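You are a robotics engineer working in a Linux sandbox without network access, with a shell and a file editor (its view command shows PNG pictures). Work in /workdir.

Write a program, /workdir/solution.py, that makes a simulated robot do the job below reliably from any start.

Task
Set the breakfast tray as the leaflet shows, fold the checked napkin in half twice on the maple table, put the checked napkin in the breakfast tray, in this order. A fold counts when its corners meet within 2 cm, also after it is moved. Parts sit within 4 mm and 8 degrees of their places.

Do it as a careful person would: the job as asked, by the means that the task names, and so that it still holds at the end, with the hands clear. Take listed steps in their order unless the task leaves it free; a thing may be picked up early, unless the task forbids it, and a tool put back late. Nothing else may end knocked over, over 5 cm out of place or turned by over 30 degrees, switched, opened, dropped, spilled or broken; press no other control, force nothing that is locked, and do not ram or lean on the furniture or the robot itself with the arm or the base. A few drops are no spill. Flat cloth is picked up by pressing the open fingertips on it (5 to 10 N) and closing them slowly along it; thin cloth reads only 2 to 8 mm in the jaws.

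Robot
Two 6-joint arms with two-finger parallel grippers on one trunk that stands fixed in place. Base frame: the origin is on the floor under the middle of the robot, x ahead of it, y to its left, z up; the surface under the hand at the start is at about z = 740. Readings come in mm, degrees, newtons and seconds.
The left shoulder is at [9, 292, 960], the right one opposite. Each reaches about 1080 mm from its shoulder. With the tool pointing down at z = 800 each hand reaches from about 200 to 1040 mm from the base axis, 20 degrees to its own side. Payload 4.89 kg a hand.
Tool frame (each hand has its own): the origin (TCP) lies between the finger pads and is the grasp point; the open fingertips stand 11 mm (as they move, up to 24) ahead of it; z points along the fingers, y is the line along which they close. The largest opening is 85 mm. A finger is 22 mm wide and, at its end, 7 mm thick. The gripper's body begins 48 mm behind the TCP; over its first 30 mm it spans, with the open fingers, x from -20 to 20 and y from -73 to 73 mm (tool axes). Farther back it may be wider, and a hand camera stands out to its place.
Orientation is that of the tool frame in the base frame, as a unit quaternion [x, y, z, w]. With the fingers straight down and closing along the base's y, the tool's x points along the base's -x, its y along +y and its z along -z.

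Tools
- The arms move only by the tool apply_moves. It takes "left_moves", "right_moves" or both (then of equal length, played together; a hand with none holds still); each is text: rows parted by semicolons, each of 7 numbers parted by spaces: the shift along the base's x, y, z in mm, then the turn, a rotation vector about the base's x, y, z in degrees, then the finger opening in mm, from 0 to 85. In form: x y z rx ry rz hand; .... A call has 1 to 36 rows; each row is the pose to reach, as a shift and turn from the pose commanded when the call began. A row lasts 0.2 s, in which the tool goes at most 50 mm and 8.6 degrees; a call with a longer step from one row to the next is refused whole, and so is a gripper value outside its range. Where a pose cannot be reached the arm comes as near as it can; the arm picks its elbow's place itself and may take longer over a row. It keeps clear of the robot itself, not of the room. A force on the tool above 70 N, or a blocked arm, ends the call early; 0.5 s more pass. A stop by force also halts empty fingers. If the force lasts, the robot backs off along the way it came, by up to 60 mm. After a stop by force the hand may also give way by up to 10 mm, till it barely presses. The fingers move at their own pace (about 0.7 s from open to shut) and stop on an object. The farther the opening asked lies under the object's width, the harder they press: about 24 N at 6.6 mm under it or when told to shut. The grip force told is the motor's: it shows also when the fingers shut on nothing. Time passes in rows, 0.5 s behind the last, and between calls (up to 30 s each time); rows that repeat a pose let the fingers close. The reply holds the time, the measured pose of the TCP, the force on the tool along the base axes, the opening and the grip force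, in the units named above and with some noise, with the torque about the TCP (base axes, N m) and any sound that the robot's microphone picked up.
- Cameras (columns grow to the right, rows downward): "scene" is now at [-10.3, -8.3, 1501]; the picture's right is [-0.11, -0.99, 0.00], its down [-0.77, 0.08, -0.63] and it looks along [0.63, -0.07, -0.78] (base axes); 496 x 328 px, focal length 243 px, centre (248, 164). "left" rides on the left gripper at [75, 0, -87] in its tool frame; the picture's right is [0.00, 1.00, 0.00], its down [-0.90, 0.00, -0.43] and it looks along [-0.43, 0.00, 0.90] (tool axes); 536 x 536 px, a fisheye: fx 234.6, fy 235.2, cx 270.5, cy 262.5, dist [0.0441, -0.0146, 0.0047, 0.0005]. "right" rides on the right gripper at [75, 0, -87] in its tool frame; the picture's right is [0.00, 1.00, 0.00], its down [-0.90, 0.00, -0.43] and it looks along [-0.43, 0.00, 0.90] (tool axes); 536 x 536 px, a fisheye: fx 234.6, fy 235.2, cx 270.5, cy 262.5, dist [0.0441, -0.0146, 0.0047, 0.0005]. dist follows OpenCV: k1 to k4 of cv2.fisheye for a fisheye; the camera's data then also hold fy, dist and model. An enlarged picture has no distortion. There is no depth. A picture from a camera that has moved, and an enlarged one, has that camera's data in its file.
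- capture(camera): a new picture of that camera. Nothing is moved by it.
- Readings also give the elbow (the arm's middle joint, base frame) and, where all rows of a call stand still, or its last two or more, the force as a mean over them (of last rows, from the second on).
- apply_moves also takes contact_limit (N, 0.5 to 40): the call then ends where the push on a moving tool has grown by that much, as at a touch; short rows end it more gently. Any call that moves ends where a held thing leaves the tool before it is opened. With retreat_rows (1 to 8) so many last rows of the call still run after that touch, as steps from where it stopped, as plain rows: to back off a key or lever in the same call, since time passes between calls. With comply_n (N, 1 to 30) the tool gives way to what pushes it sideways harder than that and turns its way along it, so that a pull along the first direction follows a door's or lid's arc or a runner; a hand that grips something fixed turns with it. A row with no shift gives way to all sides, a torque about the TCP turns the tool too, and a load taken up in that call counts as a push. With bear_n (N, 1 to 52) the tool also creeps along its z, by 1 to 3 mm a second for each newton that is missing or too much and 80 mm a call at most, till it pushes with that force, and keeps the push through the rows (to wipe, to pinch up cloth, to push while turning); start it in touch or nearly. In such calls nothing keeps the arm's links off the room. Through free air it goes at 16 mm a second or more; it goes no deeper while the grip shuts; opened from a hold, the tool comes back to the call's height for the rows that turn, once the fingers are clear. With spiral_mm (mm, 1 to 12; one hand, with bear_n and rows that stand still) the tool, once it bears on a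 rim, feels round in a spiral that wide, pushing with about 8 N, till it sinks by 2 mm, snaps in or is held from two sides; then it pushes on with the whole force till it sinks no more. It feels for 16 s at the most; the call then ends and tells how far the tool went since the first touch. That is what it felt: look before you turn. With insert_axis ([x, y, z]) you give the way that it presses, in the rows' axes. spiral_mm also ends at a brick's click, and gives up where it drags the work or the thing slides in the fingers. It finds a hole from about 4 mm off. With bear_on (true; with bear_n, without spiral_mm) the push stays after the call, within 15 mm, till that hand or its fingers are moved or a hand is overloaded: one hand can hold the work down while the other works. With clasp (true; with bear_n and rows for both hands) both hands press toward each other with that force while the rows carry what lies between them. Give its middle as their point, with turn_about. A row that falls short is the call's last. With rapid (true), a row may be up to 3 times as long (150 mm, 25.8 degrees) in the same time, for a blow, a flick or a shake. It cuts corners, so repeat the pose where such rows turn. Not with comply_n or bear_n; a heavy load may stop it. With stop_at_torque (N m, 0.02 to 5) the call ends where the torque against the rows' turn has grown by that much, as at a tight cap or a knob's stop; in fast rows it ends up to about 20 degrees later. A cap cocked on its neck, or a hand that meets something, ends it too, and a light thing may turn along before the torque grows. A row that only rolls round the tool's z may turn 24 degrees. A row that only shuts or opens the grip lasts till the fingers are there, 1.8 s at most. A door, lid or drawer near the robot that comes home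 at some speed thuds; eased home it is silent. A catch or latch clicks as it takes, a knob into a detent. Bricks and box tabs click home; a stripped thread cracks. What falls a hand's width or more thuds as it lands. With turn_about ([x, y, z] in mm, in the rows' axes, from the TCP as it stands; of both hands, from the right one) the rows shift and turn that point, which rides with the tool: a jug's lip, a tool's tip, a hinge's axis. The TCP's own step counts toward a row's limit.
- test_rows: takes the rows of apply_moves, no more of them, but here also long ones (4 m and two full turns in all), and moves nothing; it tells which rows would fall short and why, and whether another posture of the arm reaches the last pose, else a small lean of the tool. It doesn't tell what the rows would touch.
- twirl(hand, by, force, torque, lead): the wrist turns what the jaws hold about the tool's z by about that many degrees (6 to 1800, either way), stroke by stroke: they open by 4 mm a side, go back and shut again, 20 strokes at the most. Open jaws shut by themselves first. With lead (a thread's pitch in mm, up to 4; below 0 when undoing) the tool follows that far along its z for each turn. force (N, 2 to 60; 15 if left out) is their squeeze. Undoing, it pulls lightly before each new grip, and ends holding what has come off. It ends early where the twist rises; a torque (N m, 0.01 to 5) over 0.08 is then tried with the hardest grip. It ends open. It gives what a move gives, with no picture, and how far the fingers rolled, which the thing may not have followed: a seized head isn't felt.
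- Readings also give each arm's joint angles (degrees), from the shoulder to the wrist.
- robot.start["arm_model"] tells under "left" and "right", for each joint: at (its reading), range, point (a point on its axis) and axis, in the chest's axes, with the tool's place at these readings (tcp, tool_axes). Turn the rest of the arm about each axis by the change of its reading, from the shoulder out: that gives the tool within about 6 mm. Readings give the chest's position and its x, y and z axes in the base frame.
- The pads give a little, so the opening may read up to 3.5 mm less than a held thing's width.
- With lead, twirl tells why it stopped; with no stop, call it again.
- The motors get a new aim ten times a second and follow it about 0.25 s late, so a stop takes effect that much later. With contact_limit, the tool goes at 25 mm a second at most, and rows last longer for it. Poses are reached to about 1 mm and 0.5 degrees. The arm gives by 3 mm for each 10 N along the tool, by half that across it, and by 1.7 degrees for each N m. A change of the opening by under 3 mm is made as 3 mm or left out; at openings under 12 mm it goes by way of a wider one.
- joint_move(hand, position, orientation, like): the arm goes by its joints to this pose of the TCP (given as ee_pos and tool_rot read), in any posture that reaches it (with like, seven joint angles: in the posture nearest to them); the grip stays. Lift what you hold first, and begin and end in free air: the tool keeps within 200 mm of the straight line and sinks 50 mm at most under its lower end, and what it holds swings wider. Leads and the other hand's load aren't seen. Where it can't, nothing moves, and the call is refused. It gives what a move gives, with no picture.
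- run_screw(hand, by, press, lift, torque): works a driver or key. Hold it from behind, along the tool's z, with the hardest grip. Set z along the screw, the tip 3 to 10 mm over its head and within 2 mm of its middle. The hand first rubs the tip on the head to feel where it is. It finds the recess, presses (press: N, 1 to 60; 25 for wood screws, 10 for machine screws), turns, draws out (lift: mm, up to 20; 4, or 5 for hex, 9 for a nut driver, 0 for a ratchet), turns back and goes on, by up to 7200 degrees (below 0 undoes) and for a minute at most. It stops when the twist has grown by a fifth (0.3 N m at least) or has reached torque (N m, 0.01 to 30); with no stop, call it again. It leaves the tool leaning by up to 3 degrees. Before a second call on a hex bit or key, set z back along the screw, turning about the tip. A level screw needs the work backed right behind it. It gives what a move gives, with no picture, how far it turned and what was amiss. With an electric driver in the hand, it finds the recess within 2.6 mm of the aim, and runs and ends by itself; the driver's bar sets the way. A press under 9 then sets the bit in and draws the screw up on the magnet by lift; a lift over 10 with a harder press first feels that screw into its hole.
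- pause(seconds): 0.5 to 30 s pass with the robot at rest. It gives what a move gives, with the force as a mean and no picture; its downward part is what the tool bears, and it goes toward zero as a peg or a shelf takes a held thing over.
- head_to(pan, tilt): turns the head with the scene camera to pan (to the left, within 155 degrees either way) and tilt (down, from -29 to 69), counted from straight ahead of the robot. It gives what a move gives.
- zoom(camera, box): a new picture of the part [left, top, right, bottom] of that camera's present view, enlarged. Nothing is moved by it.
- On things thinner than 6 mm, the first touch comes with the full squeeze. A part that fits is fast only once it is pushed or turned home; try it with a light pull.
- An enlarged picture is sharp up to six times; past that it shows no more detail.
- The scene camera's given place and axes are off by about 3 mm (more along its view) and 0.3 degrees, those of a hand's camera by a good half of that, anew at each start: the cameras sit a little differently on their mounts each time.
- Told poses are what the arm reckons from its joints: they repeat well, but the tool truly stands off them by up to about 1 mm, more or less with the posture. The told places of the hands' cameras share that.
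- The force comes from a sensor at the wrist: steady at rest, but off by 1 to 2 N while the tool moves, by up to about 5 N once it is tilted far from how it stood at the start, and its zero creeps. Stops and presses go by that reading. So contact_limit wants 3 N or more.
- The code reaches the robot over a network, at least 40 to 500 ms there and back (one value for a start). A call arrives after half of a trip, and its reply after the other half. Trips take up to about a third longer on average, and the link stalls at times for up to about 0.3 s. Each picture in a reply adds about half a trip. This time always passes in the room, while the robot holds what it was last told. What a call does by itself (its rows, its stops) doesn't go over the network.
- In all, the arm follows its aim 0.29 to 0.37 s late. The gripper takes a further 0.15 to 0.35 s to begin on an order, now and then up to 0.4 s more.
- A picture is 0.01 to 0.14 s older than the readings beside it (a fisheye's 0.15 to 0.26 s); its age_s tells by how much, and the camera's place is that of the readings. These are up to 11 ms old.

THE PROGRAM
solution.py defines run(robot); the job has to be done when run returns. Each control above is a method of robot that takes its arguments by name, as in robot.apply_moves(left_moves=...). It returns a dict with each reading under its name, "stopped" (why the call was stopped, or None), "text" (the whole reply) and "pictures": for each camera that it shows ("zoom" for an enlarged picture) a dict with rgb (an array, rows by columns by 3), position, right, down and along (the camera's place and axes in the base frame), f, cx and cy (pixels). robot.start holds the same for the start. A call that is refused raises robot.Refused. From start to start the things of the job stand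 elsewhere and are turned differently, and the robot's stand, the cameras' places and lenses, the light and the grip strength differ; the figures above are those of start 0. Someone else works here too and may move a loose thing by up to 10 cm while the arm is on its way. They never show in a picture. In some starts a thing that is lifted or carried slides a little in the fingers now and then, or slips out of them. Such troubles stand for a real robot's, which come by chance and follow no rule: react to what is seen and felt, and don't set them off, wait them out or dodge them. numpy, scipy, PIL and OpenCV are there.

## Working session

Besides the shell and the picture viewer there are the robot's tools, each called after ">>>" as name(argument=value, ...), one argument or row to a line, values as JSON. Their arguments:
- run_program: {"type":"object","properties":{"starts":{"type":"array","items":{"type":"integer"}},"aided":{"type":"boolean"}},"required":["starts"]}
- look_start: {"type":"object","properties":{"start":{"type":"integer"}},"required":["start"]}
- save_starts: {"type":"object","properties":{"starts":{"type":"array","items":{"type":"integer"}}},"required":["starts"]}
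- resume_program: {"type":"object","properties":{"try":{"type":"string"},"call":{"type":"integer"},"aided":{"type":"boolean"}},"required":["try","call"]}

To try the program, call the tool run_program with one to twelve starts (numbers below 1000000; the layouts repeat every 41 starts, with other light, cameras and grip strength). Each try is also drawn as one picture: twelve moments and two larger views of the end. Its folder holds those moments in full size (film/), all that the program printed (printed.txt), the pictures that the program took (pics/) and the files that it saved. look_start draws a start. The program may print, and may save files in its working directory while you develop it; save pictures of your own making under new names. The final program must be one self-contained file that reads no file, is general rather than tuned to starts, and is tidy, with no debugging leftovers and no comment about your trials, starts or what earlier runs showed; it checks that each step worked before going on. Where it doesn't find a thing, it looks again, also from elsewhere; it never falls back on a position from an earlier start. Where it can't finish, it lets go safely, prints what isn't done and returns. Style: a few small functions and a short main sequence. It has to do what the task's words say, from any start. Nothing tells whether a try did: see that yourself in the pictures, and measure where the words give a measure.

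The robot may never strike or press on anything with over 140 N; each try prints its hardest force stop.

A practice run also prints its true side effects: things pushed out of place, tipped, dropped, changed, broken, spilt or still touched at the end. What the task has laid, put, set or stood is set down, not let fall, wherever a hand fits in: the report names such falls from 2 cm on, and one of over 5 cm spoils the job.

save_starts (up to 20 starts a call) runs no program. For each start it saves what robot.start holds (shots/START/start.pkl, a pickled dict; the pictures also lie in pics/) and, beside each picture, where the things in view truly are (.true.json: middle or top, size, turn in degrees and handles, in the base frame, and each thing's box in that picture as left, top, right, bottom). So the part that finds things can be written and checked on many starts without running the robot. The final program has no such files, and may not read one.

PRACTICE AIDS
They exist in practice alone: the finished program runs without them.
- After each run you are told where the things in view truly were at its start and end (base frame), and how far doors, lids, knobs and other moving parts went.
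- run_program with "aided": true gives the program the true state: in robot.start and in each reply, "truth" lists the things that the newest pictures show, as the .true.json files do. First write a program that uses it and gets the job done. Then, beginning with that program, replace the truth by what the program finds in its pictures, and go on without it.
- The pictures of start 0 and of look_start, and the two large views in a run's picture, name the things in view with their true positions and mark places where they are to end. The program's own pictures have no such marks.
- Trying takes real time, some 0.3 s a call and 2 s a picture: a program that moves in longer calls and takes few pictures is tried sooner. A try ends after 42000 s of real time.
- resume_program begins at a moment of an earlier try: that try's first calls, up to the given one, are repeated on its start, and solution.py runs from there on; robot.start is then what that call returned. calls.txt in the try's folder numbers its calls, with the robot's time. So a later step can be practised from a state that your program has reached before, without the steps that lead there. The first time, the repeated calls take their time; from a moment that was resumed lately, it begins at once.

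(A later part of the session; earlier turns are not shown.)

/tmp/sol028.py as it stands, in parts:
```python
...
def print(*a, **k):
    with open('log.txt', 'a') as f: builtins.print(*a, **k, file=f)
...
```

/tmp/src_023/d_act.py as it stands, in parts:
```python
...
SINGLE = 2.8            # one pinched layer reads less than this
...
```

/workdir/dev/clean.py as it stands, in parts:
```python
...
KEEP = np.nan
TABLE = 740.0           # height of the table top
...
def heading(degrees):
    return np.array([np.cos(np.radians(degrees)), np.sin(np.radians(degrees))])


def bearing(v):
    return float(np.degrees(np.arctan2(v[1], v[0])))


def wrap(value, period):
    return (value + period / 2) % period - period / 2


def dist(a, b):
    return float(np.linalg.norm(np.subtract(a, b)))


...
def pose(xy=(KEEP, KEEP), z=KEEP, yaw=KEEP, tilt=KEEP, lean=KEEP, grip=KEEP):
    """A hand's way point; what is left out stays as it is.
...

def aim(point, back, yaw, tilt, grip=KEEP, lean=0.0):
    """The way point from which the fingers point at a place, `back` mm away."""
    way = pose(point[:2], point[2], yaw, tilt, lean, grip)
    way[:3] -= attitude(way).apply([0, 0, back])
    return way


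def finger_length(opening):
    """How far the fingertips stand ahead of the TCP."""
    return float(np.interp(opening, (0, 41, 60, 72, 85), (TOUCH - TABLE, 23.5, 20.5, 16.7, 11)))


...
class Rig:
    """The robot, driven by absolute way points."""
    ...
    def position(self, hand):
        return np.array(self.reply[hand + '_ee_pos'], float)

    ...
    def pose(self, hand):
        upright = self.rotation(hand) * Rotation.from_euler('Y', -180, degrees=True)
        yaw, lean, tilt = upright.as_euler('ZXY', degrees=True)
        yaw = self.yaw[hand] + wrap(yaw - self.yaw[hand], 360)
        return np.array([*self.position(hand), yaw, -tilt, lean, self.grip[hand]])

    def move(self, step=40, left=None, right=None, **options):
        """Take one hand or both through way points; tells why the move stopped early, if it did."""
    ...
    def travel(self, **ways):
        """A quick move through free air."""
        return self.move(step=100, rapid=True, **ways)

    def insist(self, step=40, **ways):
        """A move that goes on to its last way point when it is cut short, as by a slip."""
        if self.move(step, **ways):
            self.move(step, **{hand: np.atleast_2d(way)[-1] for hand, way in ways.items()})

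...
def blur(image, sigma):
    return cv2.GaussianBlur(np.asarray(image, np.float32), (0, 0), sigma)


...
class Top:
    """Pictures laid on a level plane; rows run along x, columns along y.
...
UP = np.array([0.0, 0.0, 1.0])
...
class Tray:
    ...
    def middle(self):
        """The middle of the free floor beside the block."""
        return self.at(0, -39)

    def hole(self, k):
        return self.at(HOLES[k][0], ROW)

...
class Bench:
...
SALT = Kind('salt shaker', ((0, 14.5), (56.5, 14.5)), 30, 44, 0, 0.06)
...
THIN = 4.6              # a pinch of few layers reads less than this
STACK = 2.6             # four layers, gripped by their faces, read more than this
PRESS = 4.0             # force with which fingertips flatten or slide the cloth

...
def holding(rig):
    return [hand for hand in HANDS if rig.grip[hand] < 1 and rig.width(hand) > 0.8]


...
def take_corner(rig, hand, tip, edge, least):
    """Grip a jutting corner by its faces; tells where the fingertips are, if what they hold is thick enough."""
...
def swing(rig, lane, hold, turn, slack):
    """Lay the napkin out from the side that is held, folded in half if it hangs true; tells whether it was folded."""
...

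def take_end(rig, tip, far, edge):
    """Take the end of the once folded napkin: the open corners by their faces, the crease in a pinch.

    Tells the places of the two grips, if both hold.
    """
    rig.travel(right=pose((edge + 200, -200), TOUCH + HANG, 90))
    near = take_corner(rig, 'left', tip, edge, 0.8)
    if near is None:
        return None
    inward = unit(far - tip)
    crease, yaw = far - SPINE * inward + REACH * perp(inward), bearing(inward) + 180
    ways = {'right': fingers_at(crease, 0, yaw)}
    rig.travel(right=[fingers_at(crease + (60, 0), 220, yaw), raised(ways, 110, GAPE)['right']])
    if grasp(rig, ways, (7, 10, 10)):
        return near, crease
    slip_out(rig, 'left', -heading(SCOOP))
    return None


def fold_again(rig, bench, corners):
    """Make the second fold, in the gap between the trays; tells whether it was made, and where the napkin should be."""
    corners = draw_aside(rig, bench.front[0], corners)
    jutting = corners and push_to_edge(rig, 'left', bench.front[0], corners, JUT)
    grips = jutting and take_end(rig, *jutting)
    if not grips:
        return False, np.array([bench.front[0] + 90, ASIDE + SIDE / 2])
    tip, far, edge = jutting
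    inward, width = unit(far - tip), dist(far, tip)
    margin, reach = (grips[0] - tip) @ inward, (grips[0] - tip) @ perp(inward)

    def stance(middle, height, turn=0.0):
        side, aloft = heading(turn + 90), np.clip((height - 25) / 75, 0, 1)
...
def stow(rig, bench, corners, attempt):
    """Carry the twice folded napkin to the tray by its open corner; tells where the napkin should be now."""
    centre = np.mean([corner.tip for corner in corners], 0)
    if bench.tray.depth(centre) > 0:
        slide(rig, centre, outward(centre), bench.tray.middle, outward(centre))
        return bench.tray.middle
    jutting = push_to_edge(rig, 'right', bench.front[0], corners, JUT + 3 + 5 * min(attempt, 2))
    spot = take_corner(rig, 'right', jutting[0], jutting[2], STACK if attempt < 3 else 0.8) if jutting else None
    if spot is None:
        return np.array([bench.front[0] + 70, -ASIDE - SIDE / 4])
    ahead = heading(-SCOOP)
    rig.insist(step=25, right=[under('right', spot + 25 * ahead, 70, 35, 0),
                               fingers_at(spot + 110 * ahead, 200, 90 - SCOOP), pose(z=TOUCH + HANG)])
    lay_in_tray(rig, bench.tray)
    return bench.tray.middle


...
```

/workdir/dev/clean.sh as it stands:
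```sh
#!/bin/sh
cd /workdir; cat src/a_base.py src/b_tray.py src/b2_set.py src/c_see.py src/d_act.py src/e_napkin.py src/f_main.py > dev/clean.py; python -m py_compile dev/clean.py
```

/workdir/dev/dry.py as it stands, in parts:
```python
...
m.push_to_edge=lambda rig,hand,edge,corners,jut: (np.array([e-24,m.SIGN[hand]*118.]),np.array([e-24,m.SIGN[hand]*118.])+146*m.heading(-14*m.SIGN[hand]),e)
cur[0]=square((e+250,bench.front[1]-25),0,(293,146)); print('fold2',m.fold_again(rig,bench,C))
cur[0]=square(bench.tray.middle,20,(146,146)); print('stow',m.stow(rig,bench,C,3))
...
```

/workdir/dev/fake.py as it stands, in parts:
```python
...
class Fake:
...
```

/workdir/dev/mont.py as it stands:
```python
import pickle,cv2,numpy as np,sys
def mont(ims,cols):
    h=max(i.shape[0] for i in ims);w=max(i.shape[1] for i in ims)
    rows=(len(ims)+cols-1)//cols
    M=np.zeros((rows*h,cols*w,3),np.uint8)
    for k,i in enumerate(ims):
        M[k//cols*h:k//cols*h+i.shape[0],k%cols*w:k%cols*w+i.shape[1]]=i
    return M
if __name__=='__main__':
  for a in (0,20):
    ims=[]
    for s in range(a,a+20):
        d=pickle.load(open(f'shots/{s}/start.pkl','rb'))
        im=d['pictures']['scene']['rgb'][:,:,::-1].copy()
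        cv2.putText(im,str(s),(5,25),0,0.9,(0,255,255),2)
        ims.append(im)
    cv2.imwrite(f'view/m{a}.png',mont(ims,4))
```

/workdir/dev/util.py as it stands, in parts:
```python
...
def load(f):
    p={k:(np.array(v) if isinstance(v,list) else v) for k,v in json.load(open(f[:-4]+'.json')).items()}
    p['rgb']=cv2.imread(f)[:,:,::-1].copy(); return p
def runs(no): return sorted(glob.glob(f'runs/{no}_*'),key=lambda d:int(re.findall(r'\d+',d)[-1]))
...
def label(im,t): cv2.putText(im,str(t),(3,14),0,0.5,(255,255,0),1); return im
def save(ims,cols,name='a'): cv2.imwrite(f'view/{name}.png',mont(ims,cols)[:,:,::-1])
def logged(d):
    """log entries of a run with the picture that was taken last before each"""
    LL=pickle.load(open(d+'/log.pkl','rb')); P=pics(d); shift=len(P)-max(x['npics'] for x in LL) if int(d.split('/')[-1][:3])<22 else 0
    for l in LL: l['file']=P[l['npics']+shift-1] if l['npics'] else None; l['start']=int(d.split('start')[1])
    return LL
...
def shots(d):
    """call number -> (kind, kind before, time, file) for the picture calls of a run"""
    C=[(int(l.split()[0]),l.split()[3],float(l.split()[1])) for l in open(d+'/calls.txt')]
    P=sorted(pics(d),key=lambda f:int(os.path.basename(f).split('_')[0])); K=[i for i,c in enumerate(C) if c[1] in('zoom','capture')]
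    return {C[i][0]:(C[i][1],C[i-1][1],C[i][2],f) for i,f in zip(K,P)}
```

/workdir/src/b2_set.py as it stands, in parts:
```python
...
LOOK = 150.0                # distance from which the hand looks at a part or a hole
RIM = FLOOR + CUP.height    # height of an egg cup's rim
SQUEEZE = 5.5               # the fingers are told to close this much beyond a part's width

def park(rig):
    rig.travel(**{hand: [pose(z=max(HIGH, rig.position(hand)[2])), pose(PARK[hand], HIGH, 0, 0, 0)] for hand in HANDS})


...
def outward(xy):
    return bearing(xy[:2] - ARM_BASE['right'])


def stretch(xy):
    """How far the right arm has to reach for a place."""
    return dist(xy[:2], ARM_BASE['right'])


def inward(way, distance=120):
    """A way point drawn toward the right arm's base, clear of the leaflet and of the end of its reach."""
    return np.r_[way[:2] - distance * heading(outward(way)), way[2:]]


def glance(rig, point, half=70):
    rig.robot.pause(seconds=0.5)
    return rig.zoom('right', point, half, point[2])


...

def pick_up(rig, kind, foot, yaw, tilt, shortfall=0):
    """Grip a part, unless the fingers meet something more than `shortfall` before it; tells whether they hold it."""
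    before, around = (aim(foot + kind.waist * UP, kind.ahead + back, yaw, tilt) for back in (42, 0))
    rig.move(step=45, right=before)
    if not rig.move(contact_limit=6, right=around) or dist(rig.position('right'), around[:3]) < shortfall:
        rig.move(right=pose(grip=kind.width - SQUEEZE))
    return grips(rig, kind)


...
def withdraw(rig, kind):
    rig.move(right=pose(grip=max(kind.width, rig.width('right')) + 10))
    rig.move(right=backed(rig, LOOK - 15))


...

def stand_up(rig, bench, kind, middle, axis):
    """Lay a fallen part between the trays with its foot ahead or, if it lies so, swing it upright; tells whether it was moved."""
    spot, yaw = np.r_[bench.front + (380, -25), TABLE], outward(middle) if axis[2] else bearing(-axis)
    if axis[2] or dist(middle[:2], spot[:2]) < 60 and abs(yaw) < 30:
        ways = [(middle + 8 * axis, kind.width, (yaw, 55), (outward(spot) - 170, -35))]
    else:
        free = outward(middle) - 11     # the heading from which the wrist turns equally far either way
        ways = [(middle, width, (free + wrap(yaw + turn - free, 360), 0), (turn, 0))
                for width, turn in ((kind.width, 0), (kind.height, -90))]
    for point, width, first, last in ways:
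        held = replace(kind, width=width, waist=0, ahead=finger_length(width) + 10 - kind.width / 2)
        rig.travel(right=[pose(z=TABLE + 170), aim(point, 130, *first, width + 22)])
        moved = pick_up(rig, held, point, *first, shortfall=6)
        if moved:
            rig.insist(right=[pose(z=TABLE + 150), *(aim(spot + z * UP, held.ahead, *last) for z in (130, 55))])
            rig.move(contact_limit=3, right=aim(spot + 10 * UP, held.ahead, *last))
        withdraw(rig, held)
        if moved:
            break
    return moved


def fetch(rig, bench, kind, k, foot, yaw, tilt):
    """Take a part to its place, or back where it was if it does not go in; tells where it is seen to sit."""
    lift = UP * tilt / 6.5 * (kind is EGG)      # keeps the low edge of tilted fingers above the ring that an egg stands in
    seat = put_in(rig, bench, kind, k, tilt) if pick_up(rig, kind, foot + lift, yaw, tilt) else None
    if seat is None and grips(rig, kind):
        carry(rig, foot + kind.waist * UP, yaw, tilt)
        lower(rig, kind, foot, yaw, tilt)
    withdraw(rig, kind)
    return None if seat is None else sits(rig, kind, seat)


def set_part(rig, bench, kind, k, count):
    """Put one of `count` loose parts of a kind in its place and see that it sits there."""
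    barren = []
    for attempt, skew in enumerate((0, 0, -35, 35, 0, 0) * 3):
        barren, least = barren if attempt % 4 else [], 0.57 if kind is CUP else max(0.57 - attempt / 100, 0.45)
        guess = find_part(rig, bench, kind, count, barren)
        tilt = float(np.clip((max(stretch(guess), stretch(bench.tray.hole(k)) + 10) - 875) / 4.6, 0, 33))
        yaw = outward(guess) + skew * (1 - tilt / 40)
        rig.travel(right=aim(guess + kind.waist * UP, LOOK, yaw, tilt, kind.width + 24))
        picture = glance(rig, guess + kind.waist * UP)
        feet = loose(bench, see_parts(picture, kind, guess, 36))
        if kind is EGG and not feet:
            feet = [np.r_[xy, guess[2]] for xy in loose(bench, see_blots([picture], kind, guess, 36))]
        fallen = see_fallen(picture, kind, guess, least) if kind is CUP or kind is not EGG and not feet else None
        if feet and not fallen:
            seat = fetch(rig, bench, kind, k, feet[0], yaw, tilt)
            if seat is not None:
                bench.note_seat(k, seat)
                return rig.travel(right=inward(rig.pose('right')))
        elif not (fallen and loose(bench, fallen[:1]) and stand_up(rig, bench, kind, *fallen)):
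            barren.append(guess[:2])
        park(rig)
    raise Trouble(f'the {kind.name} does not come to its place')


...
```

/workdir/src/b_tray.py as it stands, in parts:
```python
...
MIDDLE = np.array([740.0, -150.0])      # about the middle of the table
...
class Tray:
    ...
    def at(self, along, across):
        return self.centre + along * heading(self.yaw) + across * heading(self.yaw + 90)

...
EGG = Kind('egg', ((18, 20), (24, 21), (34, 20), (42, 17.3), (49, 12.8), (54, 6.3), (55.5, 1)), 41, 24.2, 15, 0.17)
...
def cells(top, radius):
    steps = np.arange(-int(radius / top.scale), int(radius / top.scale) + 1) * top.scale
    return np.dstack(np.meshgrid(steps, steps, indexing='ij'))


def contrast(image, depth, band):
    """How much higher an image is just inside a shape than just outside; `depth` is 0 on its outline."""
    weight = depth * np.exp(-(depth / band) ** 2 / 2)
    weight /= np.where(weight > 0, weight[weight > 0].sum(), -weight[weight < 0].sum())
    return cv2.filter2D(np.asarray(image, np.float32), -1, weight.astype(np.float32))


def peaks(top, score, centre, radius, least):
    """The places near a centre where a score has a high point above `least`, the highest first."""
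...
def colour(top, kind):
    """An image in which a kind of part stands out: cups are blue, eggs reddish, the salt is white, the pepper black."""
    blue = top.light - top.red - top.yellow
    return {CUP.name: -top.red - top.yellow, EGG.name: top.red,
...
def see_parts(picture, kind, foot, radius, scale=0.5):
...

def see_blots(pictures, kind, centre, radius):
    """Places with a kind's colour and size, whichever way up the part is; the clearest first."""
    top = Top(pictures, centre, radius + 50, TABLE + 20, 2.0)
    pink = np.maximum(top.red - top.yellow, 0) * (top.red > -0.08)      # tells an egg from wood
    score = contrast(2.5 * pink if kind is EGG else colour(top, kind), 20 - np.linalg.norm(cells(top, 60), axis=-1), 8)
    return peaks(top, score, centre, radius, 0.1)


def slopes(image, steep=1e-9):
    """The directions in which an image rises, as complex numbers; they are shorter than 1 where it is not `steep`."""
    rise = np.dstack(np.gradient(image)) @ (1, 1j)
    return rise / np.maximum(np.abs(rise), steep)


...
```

View /workdir/view/a.png

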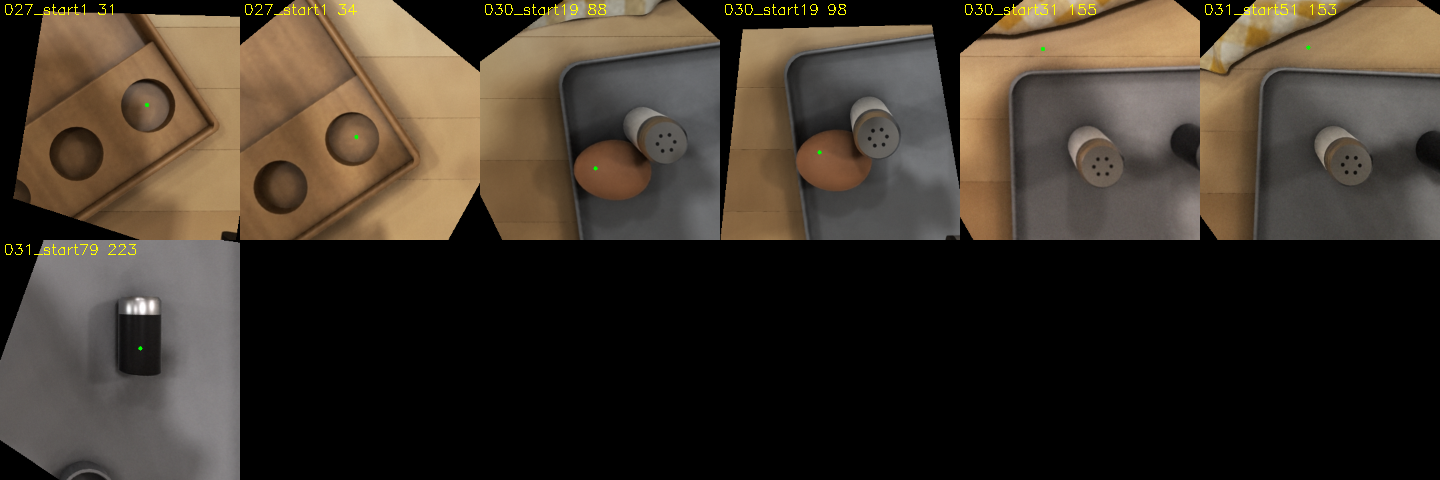

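```bash
cd /workdir && python - <<'EOF'
p='src/b_tray.py'; s=open(p).read()
old=s[s.index('def see_blots'):s.index('def slopes')]
new='''def see_blots(pictures, kind, centre, radius):
    """Places with a kind's colour and size, whichever way up the part is; the clearest first."""
    top = Top(pictures, centre, radius + 50, TABLE + 20, 2.0)
    if kind is EGG:     # wood is nearly as red, but yellower
        return peaks(top, blur((top.red - top.yellow > 0.1) & (top.red > -0.08), 7), centre, radius, 0.5)
    return peaks(top, contrast(colour(top, kind), 20 - np.linalg.norm(cells(top, 60), axis=-1), 8), centre, radius, 0.1)


'''
open(p,'w').write(s.replace(old,new))
EOF
sh dev/clean.sh; python - <<'EOF'
import sys,os; os.chdir('/workdir'); sys.path.insert(0,'dev')
from t_eggc import *
T=shots('runs/031_start40'); P=[load(T[n][3]) for n in range(155,161)]
print([x.round().tolist() for x in see_blots(P,EGG,MIDDLE,650) if 380<x[0]<1000])
R=pickle.load(open('/tmp/eggs.pkl','rb')); ims=[]; fp=[]
for r in R:
    p=load(r[3]); egg=see_parts(p,EGG,r[6],60); b=see_blots([p],EGG,r[6],60)
    if b and (not egg or r[0].endswith('030_start19') and r[1] in (88,98)):
        top=Top([p],r[6],90,760,0.5); im=np.ascontiguousarray(top.rgb.astype(np.uint8))
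        cv2.circle(im,tuple(((b[0]-top.origin)*2).astype(int)[::-1].tolist()),3,(0,255,0),-1); ims.append(label(cv2.resize(im,(240,240)),r[0][5:]+f' {r[1]}'))
print(len(ims)); save(ims[:18],6)
# eggs in rings in the first survey of every unaided start: are both found, and how many false ones
for d in runs('031'):
    T=shots(d); P=[load(T[n][3]) for n in range(4,10)]
    top = Top(P, MIDDLE, 700, TABLE + 20, 2.0); sc=blur((top.red - top.yellow > 0.1) & (top.red > -0.08), 7)
    print(d[5:],[(x.round().astype(int).tolist(),round(float(top.at(sc,x)),2)) for x in see_blots(P,EGG,MIDDLE,650) if 380<x[0]<980])
EOF
```

```text
[[954.0, -585.0], [782.0, -125.0]]
1
031_start40 [([915, 15], 0.85), ([912, 97], 0.85)]
031_start41 [([828, 75], 0.83), ([825, 155], 0.82)]
031_start46 [([851, 170], 0.85), ([851, 252], 0.84)]
031_start48 [([897, 53], 0.84), ([898, -28], 0.84)]
031_start51 [([829, 155], 0.84), ([833, 236], 0.83)]
031_start61 [([909, 1], 0.85), ([909, 83], 0.85)]
031_start70 [([839, 7], 0.84), ([839, 88], 0.83)]
031_start74 [([853, 11], 0.84), ([853, 93], 0.84)]
031_start77 [([890, 139], 0.84), ([896, 59], 0.84)]
031_start78 [([848, 26], 0.85), ([845, 107], 0.85), ([973, -102], 0.63)]
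031_start79 [([835, 182], 0.84), ([833, 101], 0.84)]
031_start80 [([861, 133], 0.84), ([860, 51], 0.84)]
```

View /workdir/view/a.png

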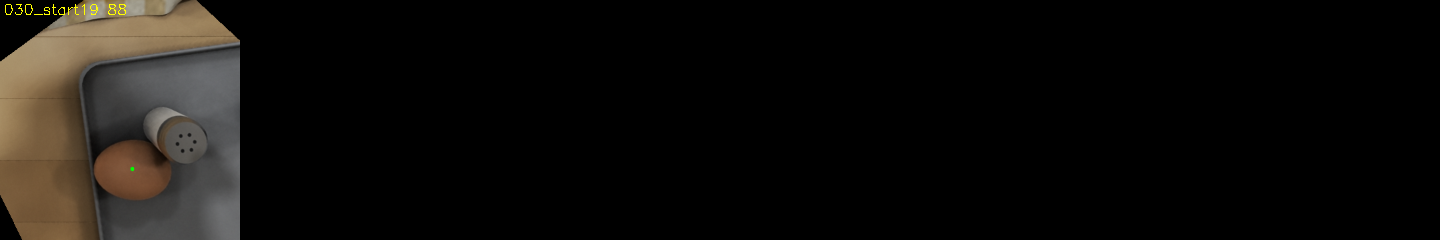

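```bash
cd /workdir; python - <<'EOF'
import sys,os; os.chdir('/workdir'); sys.path.insert(0,'dev')
from t_eggc import *
R=pickle.load(open('/tmp/eggs.pkl','rb'))
for r in R:
    if r[0].endswith('030_start19') and r[1] in (88,98):
        p=load(r[3]); xy=r[4][0][0]; top=Top([p],xy,86,760,2.0); print(dist(xy,r[6][:2]),[round(float(top.at(blur(i,3),xy)),3) for i in (top.light,top.red,top.yellow)],see_blots([p],EGG,xy,36),xy)
EOF
```

```text
36.0489944381255 [-0.092, 0.142, -0.035] [array([673.27857653,  18.22110643])] [670.07857653  21.82110643]
25.934147373684713 [0.166, 0.272, 0.19] [] [669.46738891  15.55913551]
```

```bash
cd /workdir && grep -n "aim(" src/*.py dev/e24.py dev/traylog.py dev/clothlog.py | grep -v "^src/a_base" | cut -c1-170; grep -n "fold_again\|take_end\|stand_up\|see_blots\|pick_up" dev/e24.py dev/traylog.py dev/clothlog.py | cut -c1-200; cat dev/mk.sh dev/clean.sh
```

```text
src/b2_set.py:68:            rig.travel(right=inward(aim(hole, LOOK, outward(hole) + turn, 0, 70), max(0.0, stretch(hole) - 860)))
src/b2_set.py:107:    before, around = (aim(foot + kind.waist * UP, kind.ahead + back, yaw, tilt) for back in (42, 0))
src/b2_set.py:128:    lift, hover = np.array([0, 0, 25, 0, 0, 0, 0]), aim(point, LOOK, yaw, tilt)
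src/b2_set.py:136:        return aim(foot + (0, 0, kind.waist + height), kind.ahead, yaw, tilt)
src/b2_set.py:166:        rig.travel(right=[pose(z=max(rig.position('right')[2], 885)), aim(centre, 85, outward(centre) + turn, 30, 85)])
src/b2_set.py:182:        return aim(centre + (0, 0, height), finger_length(EGG.width) - depth, yaw, swing[0], grip, swing[1])
src/b2_set.py:239:        rig.travel(right=[pose(z=TABLE + 170), aim(point, 130, *first, width + 22)])
src/b2_set.py:242:            rig.insist(right=[pose(z=TABLE + 150), *(aim(spot + z * UP, held.ahead, *last) for z in (130, 55))])
src/b2_set.py:243:            rig.move(contact_limit=3, right=aim(spot + 10 * UP, held.ahead, *last))
src/b2_set.py:269:        rig.travel(right=aim(guess + kind.waist * UP, LOOK, yaw, tilt, kind.width + 24))
src/d_act.py:128:    return aim(np.array([*xy, TABLE + height]), TOUCH - TABLE, yaw, tilt, lean=lean)
dev/traylog.py:13:spy('lower', lambda r, rig, kind, foot, yaw, tilt: print(' high', fmt(rig.position('right') - aim(foot + (0, 0, kind.waist), kind.ahead, yaw, tilt)[:3])
dev/e24.py:12:spy('stand_up', lambda r, rig, *a: print(' moved', r, f't {rig.reply["time_s"]:.0f}', end=''))
dev/traylog.py:11:spy('pick_up', lambda r, rig, kind, foot, yaw, tilt: print(f' tilt {tilt:.0f} see', _off(kind, foot), f'w {rig.width("right")}', '' if r else 'MISS', end=''))
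#!/bin/sh
# usage: mk.sh extra files...   (development build with logging hooks)
cd /workdir; cat src/a_base.py src/b_tray.py src/b2_set.py src/c_see.py src/d_act.py src/e_napkin.py src/f_main.py dev/dbg.py dev/hooks.py "$@" > solution.py; python -m py_compile solution.py
#!/bin/sh
cd /workdir; cat src/a_base.py src/b_tray.py src/b2_set.py src/c_see.py src/d_act.py src/e_napkin.py src/f_main.py > dev/clean.py; python -m py_compile dev/clean.py
```

```bash
cd /workdir && cp -r src old/src_031b && python - <<'EOF'
def sub(p,*pairs):
    s=open(p).read()
    for a,b in pairs:
        assert s.count(a)==1,(p,a,s.count(a)); s=s.replace(a,b)
    open(p,'w').write(s)
sub('src/a_base.py',("def aim(point, back, yaw, tilt, grip=KEEP, lean=0.0):","def aim(point, back, yaw, tilt, lean=0.0, grip=KEEP):"))
sub('src/d_act.py',("TOUCH - TABLE, yaw, tilt, lean=lean)","TOUCH - TABLE, yaw, tilt, lean)"))
s=open('src/b2_set.py').read()
old=s[s.index('def stand_up'):s.index('def fetch')]
new='''def stand_up(rig, bench, kind, middle, axis):
    """Lay a fallen part between the trays with its foot ahead or, if it lies so, swing it upright; tells whether it was moved."""
    spot, out = np.r_[bench.front + (380, -25), TABLE], outward(middle)
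    yaw = out if axis[2] else bearing(-axis)
    if axis[2] or dist(middle[:2], spot[:2]) < 60 and abs(yaw) < 30:
        ways = [(middle + 8 * axis, kind.width, (yaw, 55), (outward(spot) - 170, -35))]
    else:
        free = out - 11     # the heading from which the wrist turns equally far either way
        ways = [(middle, width, (free + wrap(yaw + turn - free, 360), *slant), (turn, *slant))
                for width, turn in ((kind.width, 0), (kind.height, -90))
                for slant in [tilt_for(stretch(middle)) * heading(out - yaw - turn)]]
    for point, width, first, last in ways:
        held = replace(kind, width=width, waist=0, ahead=finger_length(width) + 10 - kind.width / 2)
        above = aim(point, 130, *first, grip=width + 22)
        rig.travel(right=[inward(np.r_[rig.position('right')[:2], TABLE + 170, rig.pose('right')[3:]]), inward(above), above])
        moved = pick_up(rig, held, point, *first, shortfall=6)
        if moved:
            lifted = np.r_[rig.position('right')[:2], TABLE + 150, rig.pose('right')[3:]]
            rig.insist(right=[lifted, inward(lifted), *(aim(spot + z * UP, held.ahead, *last) for z in (130, 55))])
            rig.move(contact_limit=3, right=aim(spot + 10 * UP, held.ahead, *last))
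        withdraw(rig, held)
        if moved:
            break
    return moved


'''
sub('src/b2_set.py',(old,new),
 ("outward(hole) + turn, 0, 70)","outward(hole) + turn, 0, grip=70)"),
 ("outward(centre) + turn, 30, 85)","outward(centre) + turn, 30, grip=85)"),
 ("yaw, swing[0], grip, swing[1])","yaw, *swing, grip)"),
 ("LOOK, yaw, tilt, kind.width + 24)","LOOK, yaw, tilt, grip=kind.width + 24)"),
 ("def pick_up(rig, kind, foot, yaw, tilt, shortfall=0):","def pick_up(rig, kind, foot, yaw, tilt, lean=0.0, shortfall=0):"),
 ("kind.ahead + back, yaw, tilt) for back","kind.ahead + back, yaw, tilt, lean) for back"),
 ("float(np.clip((max(stretch(guess), stretch(bench.tray.hole(k)) + 10) - 875) / 4.6, 0, 33))","tilt_for(max(stretch(guess), stretch(bench.tray.hole(k)) + 10))"),
 ("def inward(way","""def tilt_for(distance):
    \"\"\"How far the right hand has to tilt outward to grip at such a stretch.\"\"\"
    return float(np.clip((distance - 875) / 4.6, 0, 33))


def inward(way"""))
sub('src/e_napkin.py',("def take_end(rig, tip, far, edge):","def take_end(rig, tip, far, edge, attempt):"),
 ("take_corner(rig, 'left', tip, edge, 0.8)","take_corner(rig, 'left', tip, edge, PAIR if attempt < 2 else SINGLE)"),
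 ("def fold_again(rig, bench, corners):","def fold_again(rig, bench, corners, attempt):"),
 ("take_end(rig, *jutting)","take_end(rig, *jutting, attempt)"),
 ("fold_again(rig, bench, corners)\n","fold_again(rig, bench, corners, attempt)\n"),
 ("STACK if attempt < 3 else 0.8","STACK if attempt < 3 else SINGLE"))
sub('src/d_act.py',("STACK = 2.6             # four layers, gripped by their faces, read more than this\n",
"SINGLE, PAIR, STACK = 0.8, 1.3, 2.6     # one, two and four layers, gripped by their faces, read more than this\n"),
("rig.width(hand) > 0.8]","rig.width(hand) > SINGLE]"))
EOF
sed -i 's/m.fold_again(rig,bench,C))/m.fold_again(rig,bench,C,0))/' dev/dry.py; grep -n "take_end\|fold_again" dev/clothlog.py dev/hooks.py dev/dbg.py | cut -c1-200; sh dev/clean.sh
cat > /tmp/t.py <<'EOF'
import sys; sys.path.insert(0,'dev')
from fake import *
import clean as m
from clean import *
import io,contextlib
class F(Fake):
    w=30
    def apply_moves(s,**k):
        r=Fake.apply_moves(s,**k); g=r['right_gripper_width']-4; r['right_gripper_width']=max(g,s.w); return r
tot=bad=0
for xy in ((880,20),(900,100),(850,200),(880,200),(700,-100),(500,-300),(450,-450),(950,-600),(600,250)):
  xy=np.array(xy,float); res=[]
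  for a in range(0,360,30):
    f=F(0); rig=Rig(f); bench=Bench(np.array([350.,-110]),Tray(np.array([700.,-500]),0),Tray(np.array([760.,100]),0))
    b=io.StringIO()
    with contextlib.redirect_stdout(b):
        park(rig); t=tilt_for(stretch(xy)); rig.travel(right=aim(np.r_[xy,788],LOOK,outward(xy),t,grip=54))
        ok=stand_up(rig,bench,SALT,np.r_[xy,759],np.r_[heading(a),0])
    res.append(b.getvalue().count('UNREACH')); 
    if res[-1] and '-v' in sys.argv: print(a,b.getvalue()[:400])
  print(xy,round(stretch(xy)),res,ok)
EOF
python /tmp/t.py
```

```text
[880.  20.] 931 [0, 0, 0, 0, 0, 0, 0, 0, 0, 0, 0, 0] True
[900. 100.] 988 [0, 0, 0, 0, 0, 0, 0, 0, 0, 0, 0, 0] True
[850. 200.] 1004 [1, 17, 0, 0, 0, 0, 0, 0, 0, 0, 0, 0] True
[880. 200.] 1028 [2, 18, 0, 0, 0, 0, 0, 0, 0, 0, 0, 0] True
[ 700. -100.] 716 [0, 0, 0, 0, 0, 0, 0, 0, 0, 0, 0, 0] True
[ 500. -300.] 456 [17, 0, 0, 0, 0, 0, 0, 0, 0, 0, 0, 0] True
[ 450. -450.] 391 [0, 0, 0, 0, 0, 0, 0, 0, 0, 0, 0, 7] True
[ 950. -600.] 908 [0, 0, 0, 0, 0, 0, 0, 0, 0, 0, 0, 0] True
[600. 250.] 861 [0, 0, 0, 0, 0, 0, 0, 0, 0, 0, 0, 0] True
```

```bash
cd /workdir && python /tmp/t.py -v | cut -c1-110 | head -50
```

```text
[880.  20.] 931 [0, 0, 0, 0, 0, 0, 0, 0, 0, 0, 0, 0] True
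[900. 100.] 988 [0, 0, 0, 0, 0, 0, 0, 0, 0, 0, 0, 0] True
0 UNREACHABLE right [788. -93. 886.] False [17. 74.  7. 55. 99. 22.]

30 UNREACHABLE right [707.  89. 874.] True [ 27.  43.  83. 154.  85. 180.]
UNREACHABLE right [707.  89. 874.] True [ 27.  43.  83. 154.  85. 180.]
UNREACHABLE right [754. 126. 874.] True [ 28.  50.  69. 147.  86. 180.]
UNREACHABLE right [801. 163. 874.] True [ 29.  59.  52. 139.  86. 181.]
UNREACHABLE right [801. 163. 874.] True [ 29.  59.  52. 139.  86. 181.]
UNREACHABLE right [814. 173. 843.] True 
[850. 200.] 1004 [1, 17, 0, 0, 0, 0, 0, 0, 0, 0, 0, 0] True
0 UNREACHABLE right [783. -98. 851.] False [17. 76.  8. 53. 99. 24.]
UNREACHABLE right [798. -88. 880.] False [17. 74.  8. 52. 99. 25.]

30 UNREACHABLE right [727.  86. 868.] True [ 26.  45.  83. 161.  85. 179.]
UNREACHABLE right [727.  86. 868.] True [ 26.  45.  83. 161.  85. 179.]
UNREACHABLE right [775. 122. 868.] True [ 27.  52.  69. 154.  85. 180.]
UNREACHABLE right [823. 158. 868.] True [ 28.  60.  53. 146.  85. 180.]
UNREACHABLE right [823. 158. 868.] True [ 28.  60.  53. 146.  85. 180.]
UNREACHABLE right [838. 169. 839.] True 
[880. 200.] 1028 [2, 18, 0, 0, 0, 0, 0, 0, 0, 0, 0, 0] True
[ 700. -100.] 716 [0, 0, 0, 0, 0, 0, 0, 0, 0, 0, 0, 0] True
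0 UNREACHABLE right [ 384. -332.  889.] True [  -8.  -14.  142.  128.   90. -188.]
UNREACHABLE right [ 384. -332.  889.] True [  -8.  -14.  142.  128.   90. -188.]
UNREACHABLE right [ 442. -316.  889.] True [  -5.   -4.  134.  130.   90. -185.]
UNREACHABLE right [ 500. -300.  889.] True [  -2.    5.  125.  130.   90. -182.]
UNREACHABLE right [ 500. -300.  889.] True [  -2.    5.  125.  130.   90. -1
[ 500. -300.] 456 [17, 0, 0, 0, 0, 0, 0, 0, 0, 0, 0, 0] True
330 UNREACHABLE right [ 330. -441.  889.] True [ -34.  -28.  149.  122.   90. -184.]
UNREACHABLE right [ 330. -441.  889.] True [ -34.  -28.  149.  122.   90. -184.]
UNREACHABLE right [ 390. -445.  889.] True [ -28.  -15.  142.  128.   90. -178.]
UNREACHABLE right [ 420. -448.  890.] True [ -26.   -9.  138.  129.   90. -176.]
UNREACHABLE right [ 390. -445.  890.] True [ -28.  -15.  142.  128.   90. -1
[ 450. -450.] 391 [0, 0, 0, 0, 0, 0, 0, 0, 0, 0, 0, 7] True
[ 950. -600.] 908 [0, 0, 0, 0, 0, 0, 0, 0, 0, 0, 0, 0] True
[600. 250.] 861 [0, 0, 0, 0, 0, 0, 0, 0, 0, 0, 0, 0] True
```

```bash
cd /workdir && cat > dev/sub.py <<'EOF'
def sub(p,*pairs):
    s=open(p).read()
    for a,b in pairs:
        assert s.count(a)==1,(p,a,s.count(a)); s=s.replace(a,b)
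    open(p,'w').write(s)
EOF
python - <<'EOF'
import sys; sys.path.insert(0,'dev')
from sub import sub
sub('src/b2_set.py',
("""        rig.travel(right=[inward(np.r_[rig.position('right')[:2], TABLE + 170, rig.pose('right')[3:]]), inward(above), above])
""","""        rig.travel(right=[*aloft(rig), within(above, EASY), above])
"""),
("""            lifted = np.r_[rig.position('right')[:2], TABLE + 150, rig.pose('right')[3:]]
            rig.insist(right=[lifted, inward(lifted), *(aim""","""            rig.insist(right=[*aloft(rig), *(aim"""),
("inward(aim(hole, LOOK, outward(hole) + turn, 0, grip=70), max(0.0, stretch(hole) - 860))","within(aim(hole, LOOK, outward(hole) + turn, 0, grip=70), 860)"),
("def glance(",'''def within(way, reach):
    return inward(way, max(0.0, stretch(way) - reach))


def aloft(rig):
    """Way points that take the right hand straight up and then to where it is free to turn."""
    way = rig.pose('right')
    way[2] = TABLE + 160
    return [way, within(way, EASY)]


def glance('''),
("SQUEEZE = 5.5 ","EASY = 750.0                # within this stretch the right hand can tilt any way\nSQUEEZE = 5.5 "))
EOF
sh dev/clean.sh; python /tmp/t.py; cat dev/rv.py; python - <<'EOF'
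import sys,pickle; sys.path.insert(0,'/workdir/dev')
import clean
for s in (51,41,48,46,61,74,77,80):
    R=pickle.load(open(f'/workdir/cache/r031_{s}.pkl','rb')); print(s,' '.join(f"{r['n']}:{r['kind'][0]}{r.get('half','')}" for r in R[-14:] ))
EOF
```

```text
[880.  20.] 931 [0, 0, 0, 0, 0, 0, 0, 0, 0, 0, 0, 0] True
[900. 100.] 988 [0, 0, 0, 0, 0, 0, 0, 0, 0, 0, 0, 0] True
[850. 200.] 1004 [1, 22, 0, 0, 0, 0, 0, 0, 0, 0, 0, 0] True
[880. 200.] 1028 [2, 24, 0, 0, 0, 0, 0, 0, 0, 0, 0, 0] True
[ 700. -100.] 716 [0, 0, 0, 0, 0, 0, 0, 0, 0, 0, 0, 0] True
[ 500. -300.] 456 [14, 0, 0, 0, 0, 0, 0, 0, 0, 0, 0, 0] True
[ 450. -450.] 391 [0, 0, 0, 0, 0, 0, 0, 0, 0, 0, 0, 0] True
[ 950. -600.] 908 [0, 0, 0, 0, 0, 0, 0, 0, 0, 0, 0, 0] True
[600. 250.] 861 [0, 0, 0, 0, 0, 0, 0, 0, 0, 0, 0, 0] True
import sys; sys.path.insert(0,'dev')
from util import *; from clean import *
# usage: rv.py RUN size cols start[:lo-hi|:n,n,n] ...
S=int(sys.argv[2]); ims=[]
for a in sys.argv[4:]:
    s,_,sel=a.partition(':'); R=pickle.load(open(f'cache/r{sys.argv[1]}_{s}.pkl','rb'))
    for r in R:
        if sel and not (int(sel.split('-')[0])<=r['n']<=int(sel.split('-')[1]) if '-' in sel else str(r['n']) in sel.split(',')): continue
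        if r['kind']=='look': ims.append(label(cv2.resize(r['im'],(S,S),interpolation=cv2.INTER_AREA),f"{s}:{r['n']}"))
        elif ',' in sel: ims+=[label(cv2.resize(load(f)['rgb'],(S,S),interpolation=cv2.INTER_AREA),f"{s}:{r['n']}h") for f in r['files']]
save(ims,int(sys.argv[3]))
51 11:l150 32:l250 187:l250 204:l250 224:l250 237:h 245:l210 255:l190 265:l210 283:h 293:l150 312:l140 330:l150Traceback (most recent call last):
  File "<stdin>", line 4, in <module>
FileNotFoundError: [Errno 2] No such file or directory: '/workdir/cache/r031_41.pkl'
```

```bash
cd /workdir && (time python dev/rebuild.py 031 41 48 46 74 77 80) 2>&1 | cut -c1-400; ls cache | tr '\n' ' '; sed -n 1,60p dev/clothlog.py | cut -c1-220
```

```text
41 11:l150 32:l250 37:l250 220:l250 225:l250 242:l250 262:l250 275:h2 283:l210 293:l190 303:l210 321:h2 331:l150 350:l140 368:l150
48 11:l150 26:l250 31:l250 184:l250 189:l250 206:l250 226:l250 239:h2 247:l210 257:l190 267:l210 284:h2 294:l150 313:l140 330:l150
46 11:l150 32:l250 215:l250 232:l250 252:l250 265:h2 273:l210 286:h1 290:h1 297:l250 311:l250 328:l250 345:l250 362:l250 382:l250 401:l250 414:h2 419:h2 427:l250 440:h2 445:h2 453:l250 470:l250 484:h2 489:h2 497:l210 507:l190 517:l210 536:h2 546:l150 565:l130 584:l150
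74 11:l150 26:l250 31:l250 200:l250 205:l250 222:l250 239:l250 258:l250 271:h2 276:h2 284:l250 297:h2 305:l210 315:l190 325:l210 343:h2 353:l150 372:l140 390:l150
77 11:l150 26:l250 31:l250 185:l250 190:l250 207:l250 227:l250 240:h2 245:h2 253:l250 266:h2 274:l210 284:l190 294:l210 304:l210 321:h2 331:l150 350:l130 360:l130 377:l150
80 11:l150 26:l250 31:l250 216:l250 221:l250 235:h2 243:l210 256:h2 261:h2 269:l250 282:h2 290:l210 300:l190 310:l210 328:h2 338:l150 357:l140 375:l150

real	0m41.538s
user	0m46.017s
sys	0m5.782s
r031_41.pkl r031_46.pkl r031_48.pkl r031_51.pkl r031_61.pkl r031_70.pkl r031_74.pkl r031_77.pkl r031_78.pkl r031_80.pkl def rel(origin): return str((np.array(TRUTH['checked napkin']['own_corners']) - [*origin, 740]).round().astype(int).tolist()).replace(' ', '')
def widths(rig): return [rig.width(h) for h in HANDS]
def truth(rig, tag, xy, z=760, camera='scene'):
    rig.zoom(camera, xy, 120 if camera == 'scene' else 70, z); N = note(rig, tag); C = np.array(N['own_corners'])
    print(f'\n {tag} t {rig.reply["time_s"]:.0f} w', widths(rig), gaps(N), rel(C.mean(0)[:2]), 'at', C.mean(0)[:2].round(), end='')
def _look(r, rig, xy, half=230):
    stage(rig, 'look' if half > 220 else 'check')
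    if r: 
        C, stray = r.box(); print(f' a {r.openness:.2f} box', [round(dist(C[k].tip, C[k - 1].tip)) for k in range(2)], f'stray {stray:.0f}', end='')
        if stray < 20: print('', rel(np.mean(TRUTH['checked napkin']['own_corners'], 0)[:2]), end='')
    if rig.reply['time_s'] > LIMIT[0]: raise Enough
LIMIT = [1e9]
spy('look_down', _look)
spy('pinch', lambda r, rig, ways, *a: print(' pinch', [rig.width(h) for h in ways], end=''))
def _hold(hold, turn): return f' hold {hold.span:.0f} p{hold.promise:.0f} flaws {[c and round(c.flaw) for c in hold.corners]} turn {hold.turn:.0f}/{turn:.0f}'
spy('hoist', lambda r, rig, lane, hold, turn: print(_hold(hold, turn), f'>{r:.0f} w', widths(rig), end=''))
spy('lay_sideways', lambda r, rig, lane, hold, turn: print(_hold(hold, turn), 'LAY', end=''))
spy('trail_out', lambda r, rig, lane, hand, side: print(' trail', hand, end=''))
spy('unpinch', lambda *a: None, lambda rig, hands: print(' un', [rig.width(h) for h in hands], end=''))
spy('trailing_corners', lambda r, rig, middle, span, flaw: (stage(rig, 'half'), print(' w', widths(rig), 'seen', r and [(c - middle).round().tolist() for c in r], 'true', rel(middle), end='')))
def tip_of(rig, hand): return rig.position(hand) + rig.rotation(hand).apply([0, 0, 24.5])
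def at_tips(rig, hand, tag):
    t = tip_of(rig, hand); rig.zoom(hand, t[:2], 60, t[2]); N = note(rig, tag, hand=hand); print(f'\n {tag} t {rig.reply["time_s"]:.0f} w', widths(rig), gaps(N), rel(t[:2]), f'tip z {t[2] - 740:.0f} lean {rig.pose(hand)[
spy('fold_over', lambda r, rig, *a: at_tips(rig, 'left', 'held'))
def after_slip(r, rig, hand, outward): rig.zoom(hand, SLIP[0][:2], 60, 750); N = note(rig, 'slipped', hand=hand); print('\n slipped', gaps(N), rel(SLIP.pop()[:2]), 'out', outward.round(2), end='')
SLIP = []
spy('slip_out', after_slip, lambda rig, hand, outward: (SLIP.append(tip_of(rig, hand)), at_tips(rig, hand, 'slip')))
spy('push_to_edge', lambda r, *a: r and print(' tip', r[0].round(), f'edge {r[2] - TRUTH["maple table_top"]["top"][0] + 400:.0f}', rel(r[0]), end=''))
spy('take_corner', lambda r, rig, hand, tip, edge, least: at_tips(rig, hand, 'scooped' if r is not None else 'NOT scooped'))
spy('fold_and_stow', lambda r, rig, bench, *a, **k: print(' STOWED off', ((np.array(TRUTH['checked napkin']['centre'][:2]) - bench.tray.middle) @ np.array([heading(bench.tray.yaw), heading(bench.tray.yaw + 90)]).T).round
class Enough(Exception): pass
```

```bash
cd /workdir && cat > /tmp/t.py <<'EOF'
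import sys; sys.path.insert(0,'dev')
from util import *; from clean import *
ims=[]
for s,ns in ((51,(293,312,330)),(41,(331,350,368)),(48,(294,313,330)),(46,(546,565,584)),(74,(353,372,390)),(77,(331,350,377)),(80,(338,357,375))):
    R=pickle.load(open(f'cache/r031_{s}.pkl','rb'))
    for r in R:
        if r['n'] in ns[::2]:
            c=r['cloth']; T=shots(r['d']); P=[load(T[r['n']+k][3]) for k in range(4)]
            top=Top(P,c.centre,110,745,0.6); ims.append(label(np.ascontiguousarray(top.rgb[::-1,::-1].clip(0,255).astype(np.uint8)),f"{s}:{r['n']}"))
save(ims,4)
EOF
python /tmp/t.py
```

```text
(no output)
```

View /workdir/view/a.png

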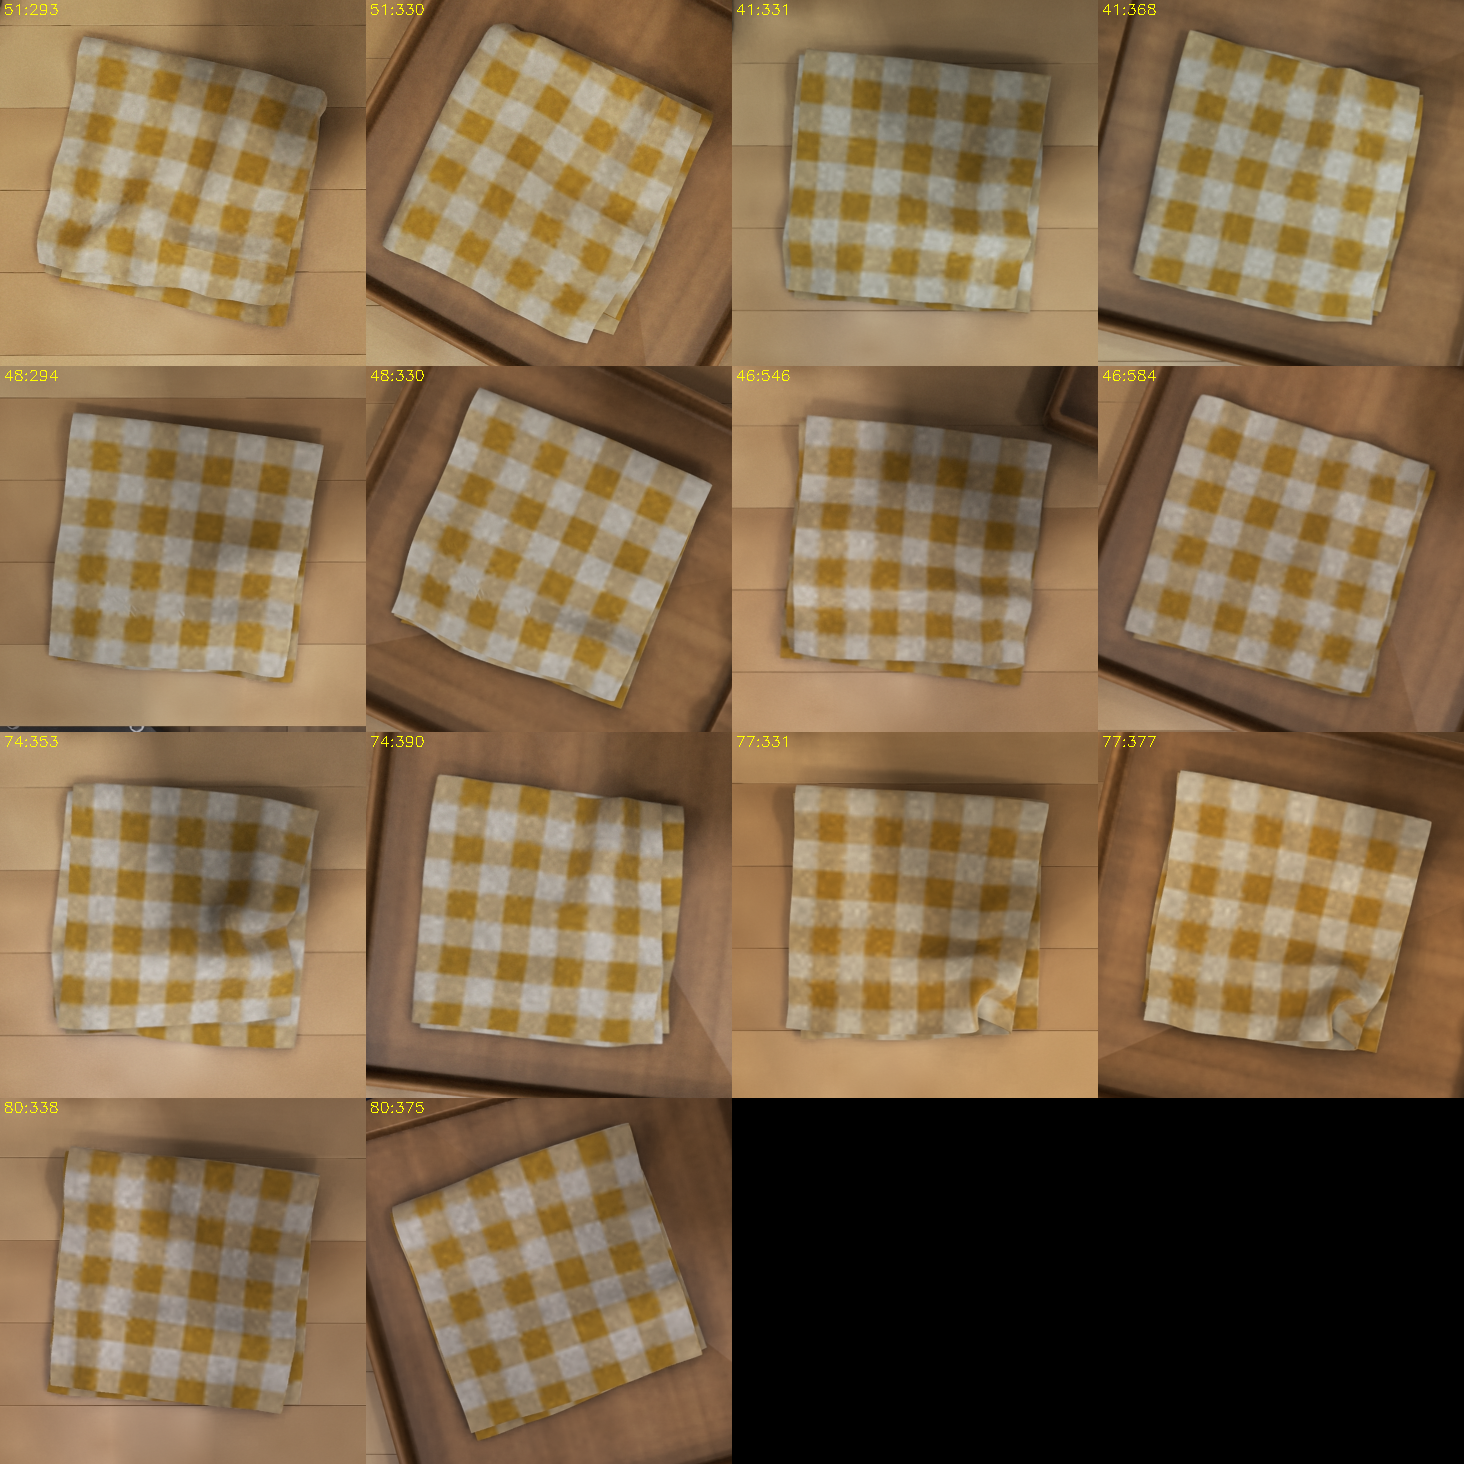

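```bash
cd /workdir && grep -h "STOWED" -B1 runs/030_start19/printed.txt | cut -c1-500; python - <<'EOF'
import sys; sys.path.insert(0,'dev')
from util import *
L=logged('runs/030_start19'); print([(l['tag'],l['npics']) for l in L[-8:]]); print(L[-1].keys())
EOF
cat dev/cache_views.py | head -40
```

```text
[('slip', 279), ('slipped', 280), ('check', 284), ('check', 295), ('scooped', 296), ('slip', 297), ('slipped', 298), ('check', 302)]
dict_keys(['tag', 'call', 'npics', 't', 'N', 'pose', 'w', 'view', 'file', 'start'])
"""rebuild the Cloth of every look of some runs -> /tmp/views_NO.pkl (pictures, centre, half, truth)"""
import sys; sys.path.insert(0,'dev'); sys.path.insert(0,'.')
from util import *; import solution as S
def looks(no):
    for d in runs(no):
        if not os.path.exists(d+'/log.pkl'): continue
        P=pics(d); LL=logged(d); off=[l['offset'] for l in LL if 'offset' in l]
        for l in LL:
            if l['tag'] not in ('look','check'): continue
            k=P.index(l['file']); q=l['pose']['right']; half=(q[2]-740)/1.9
            if abs(q[0]-50)<0: continue
            yield d,l,[load(f) for f in P[k-3:k+1]],q[:2]-(50,0),round(half)
```

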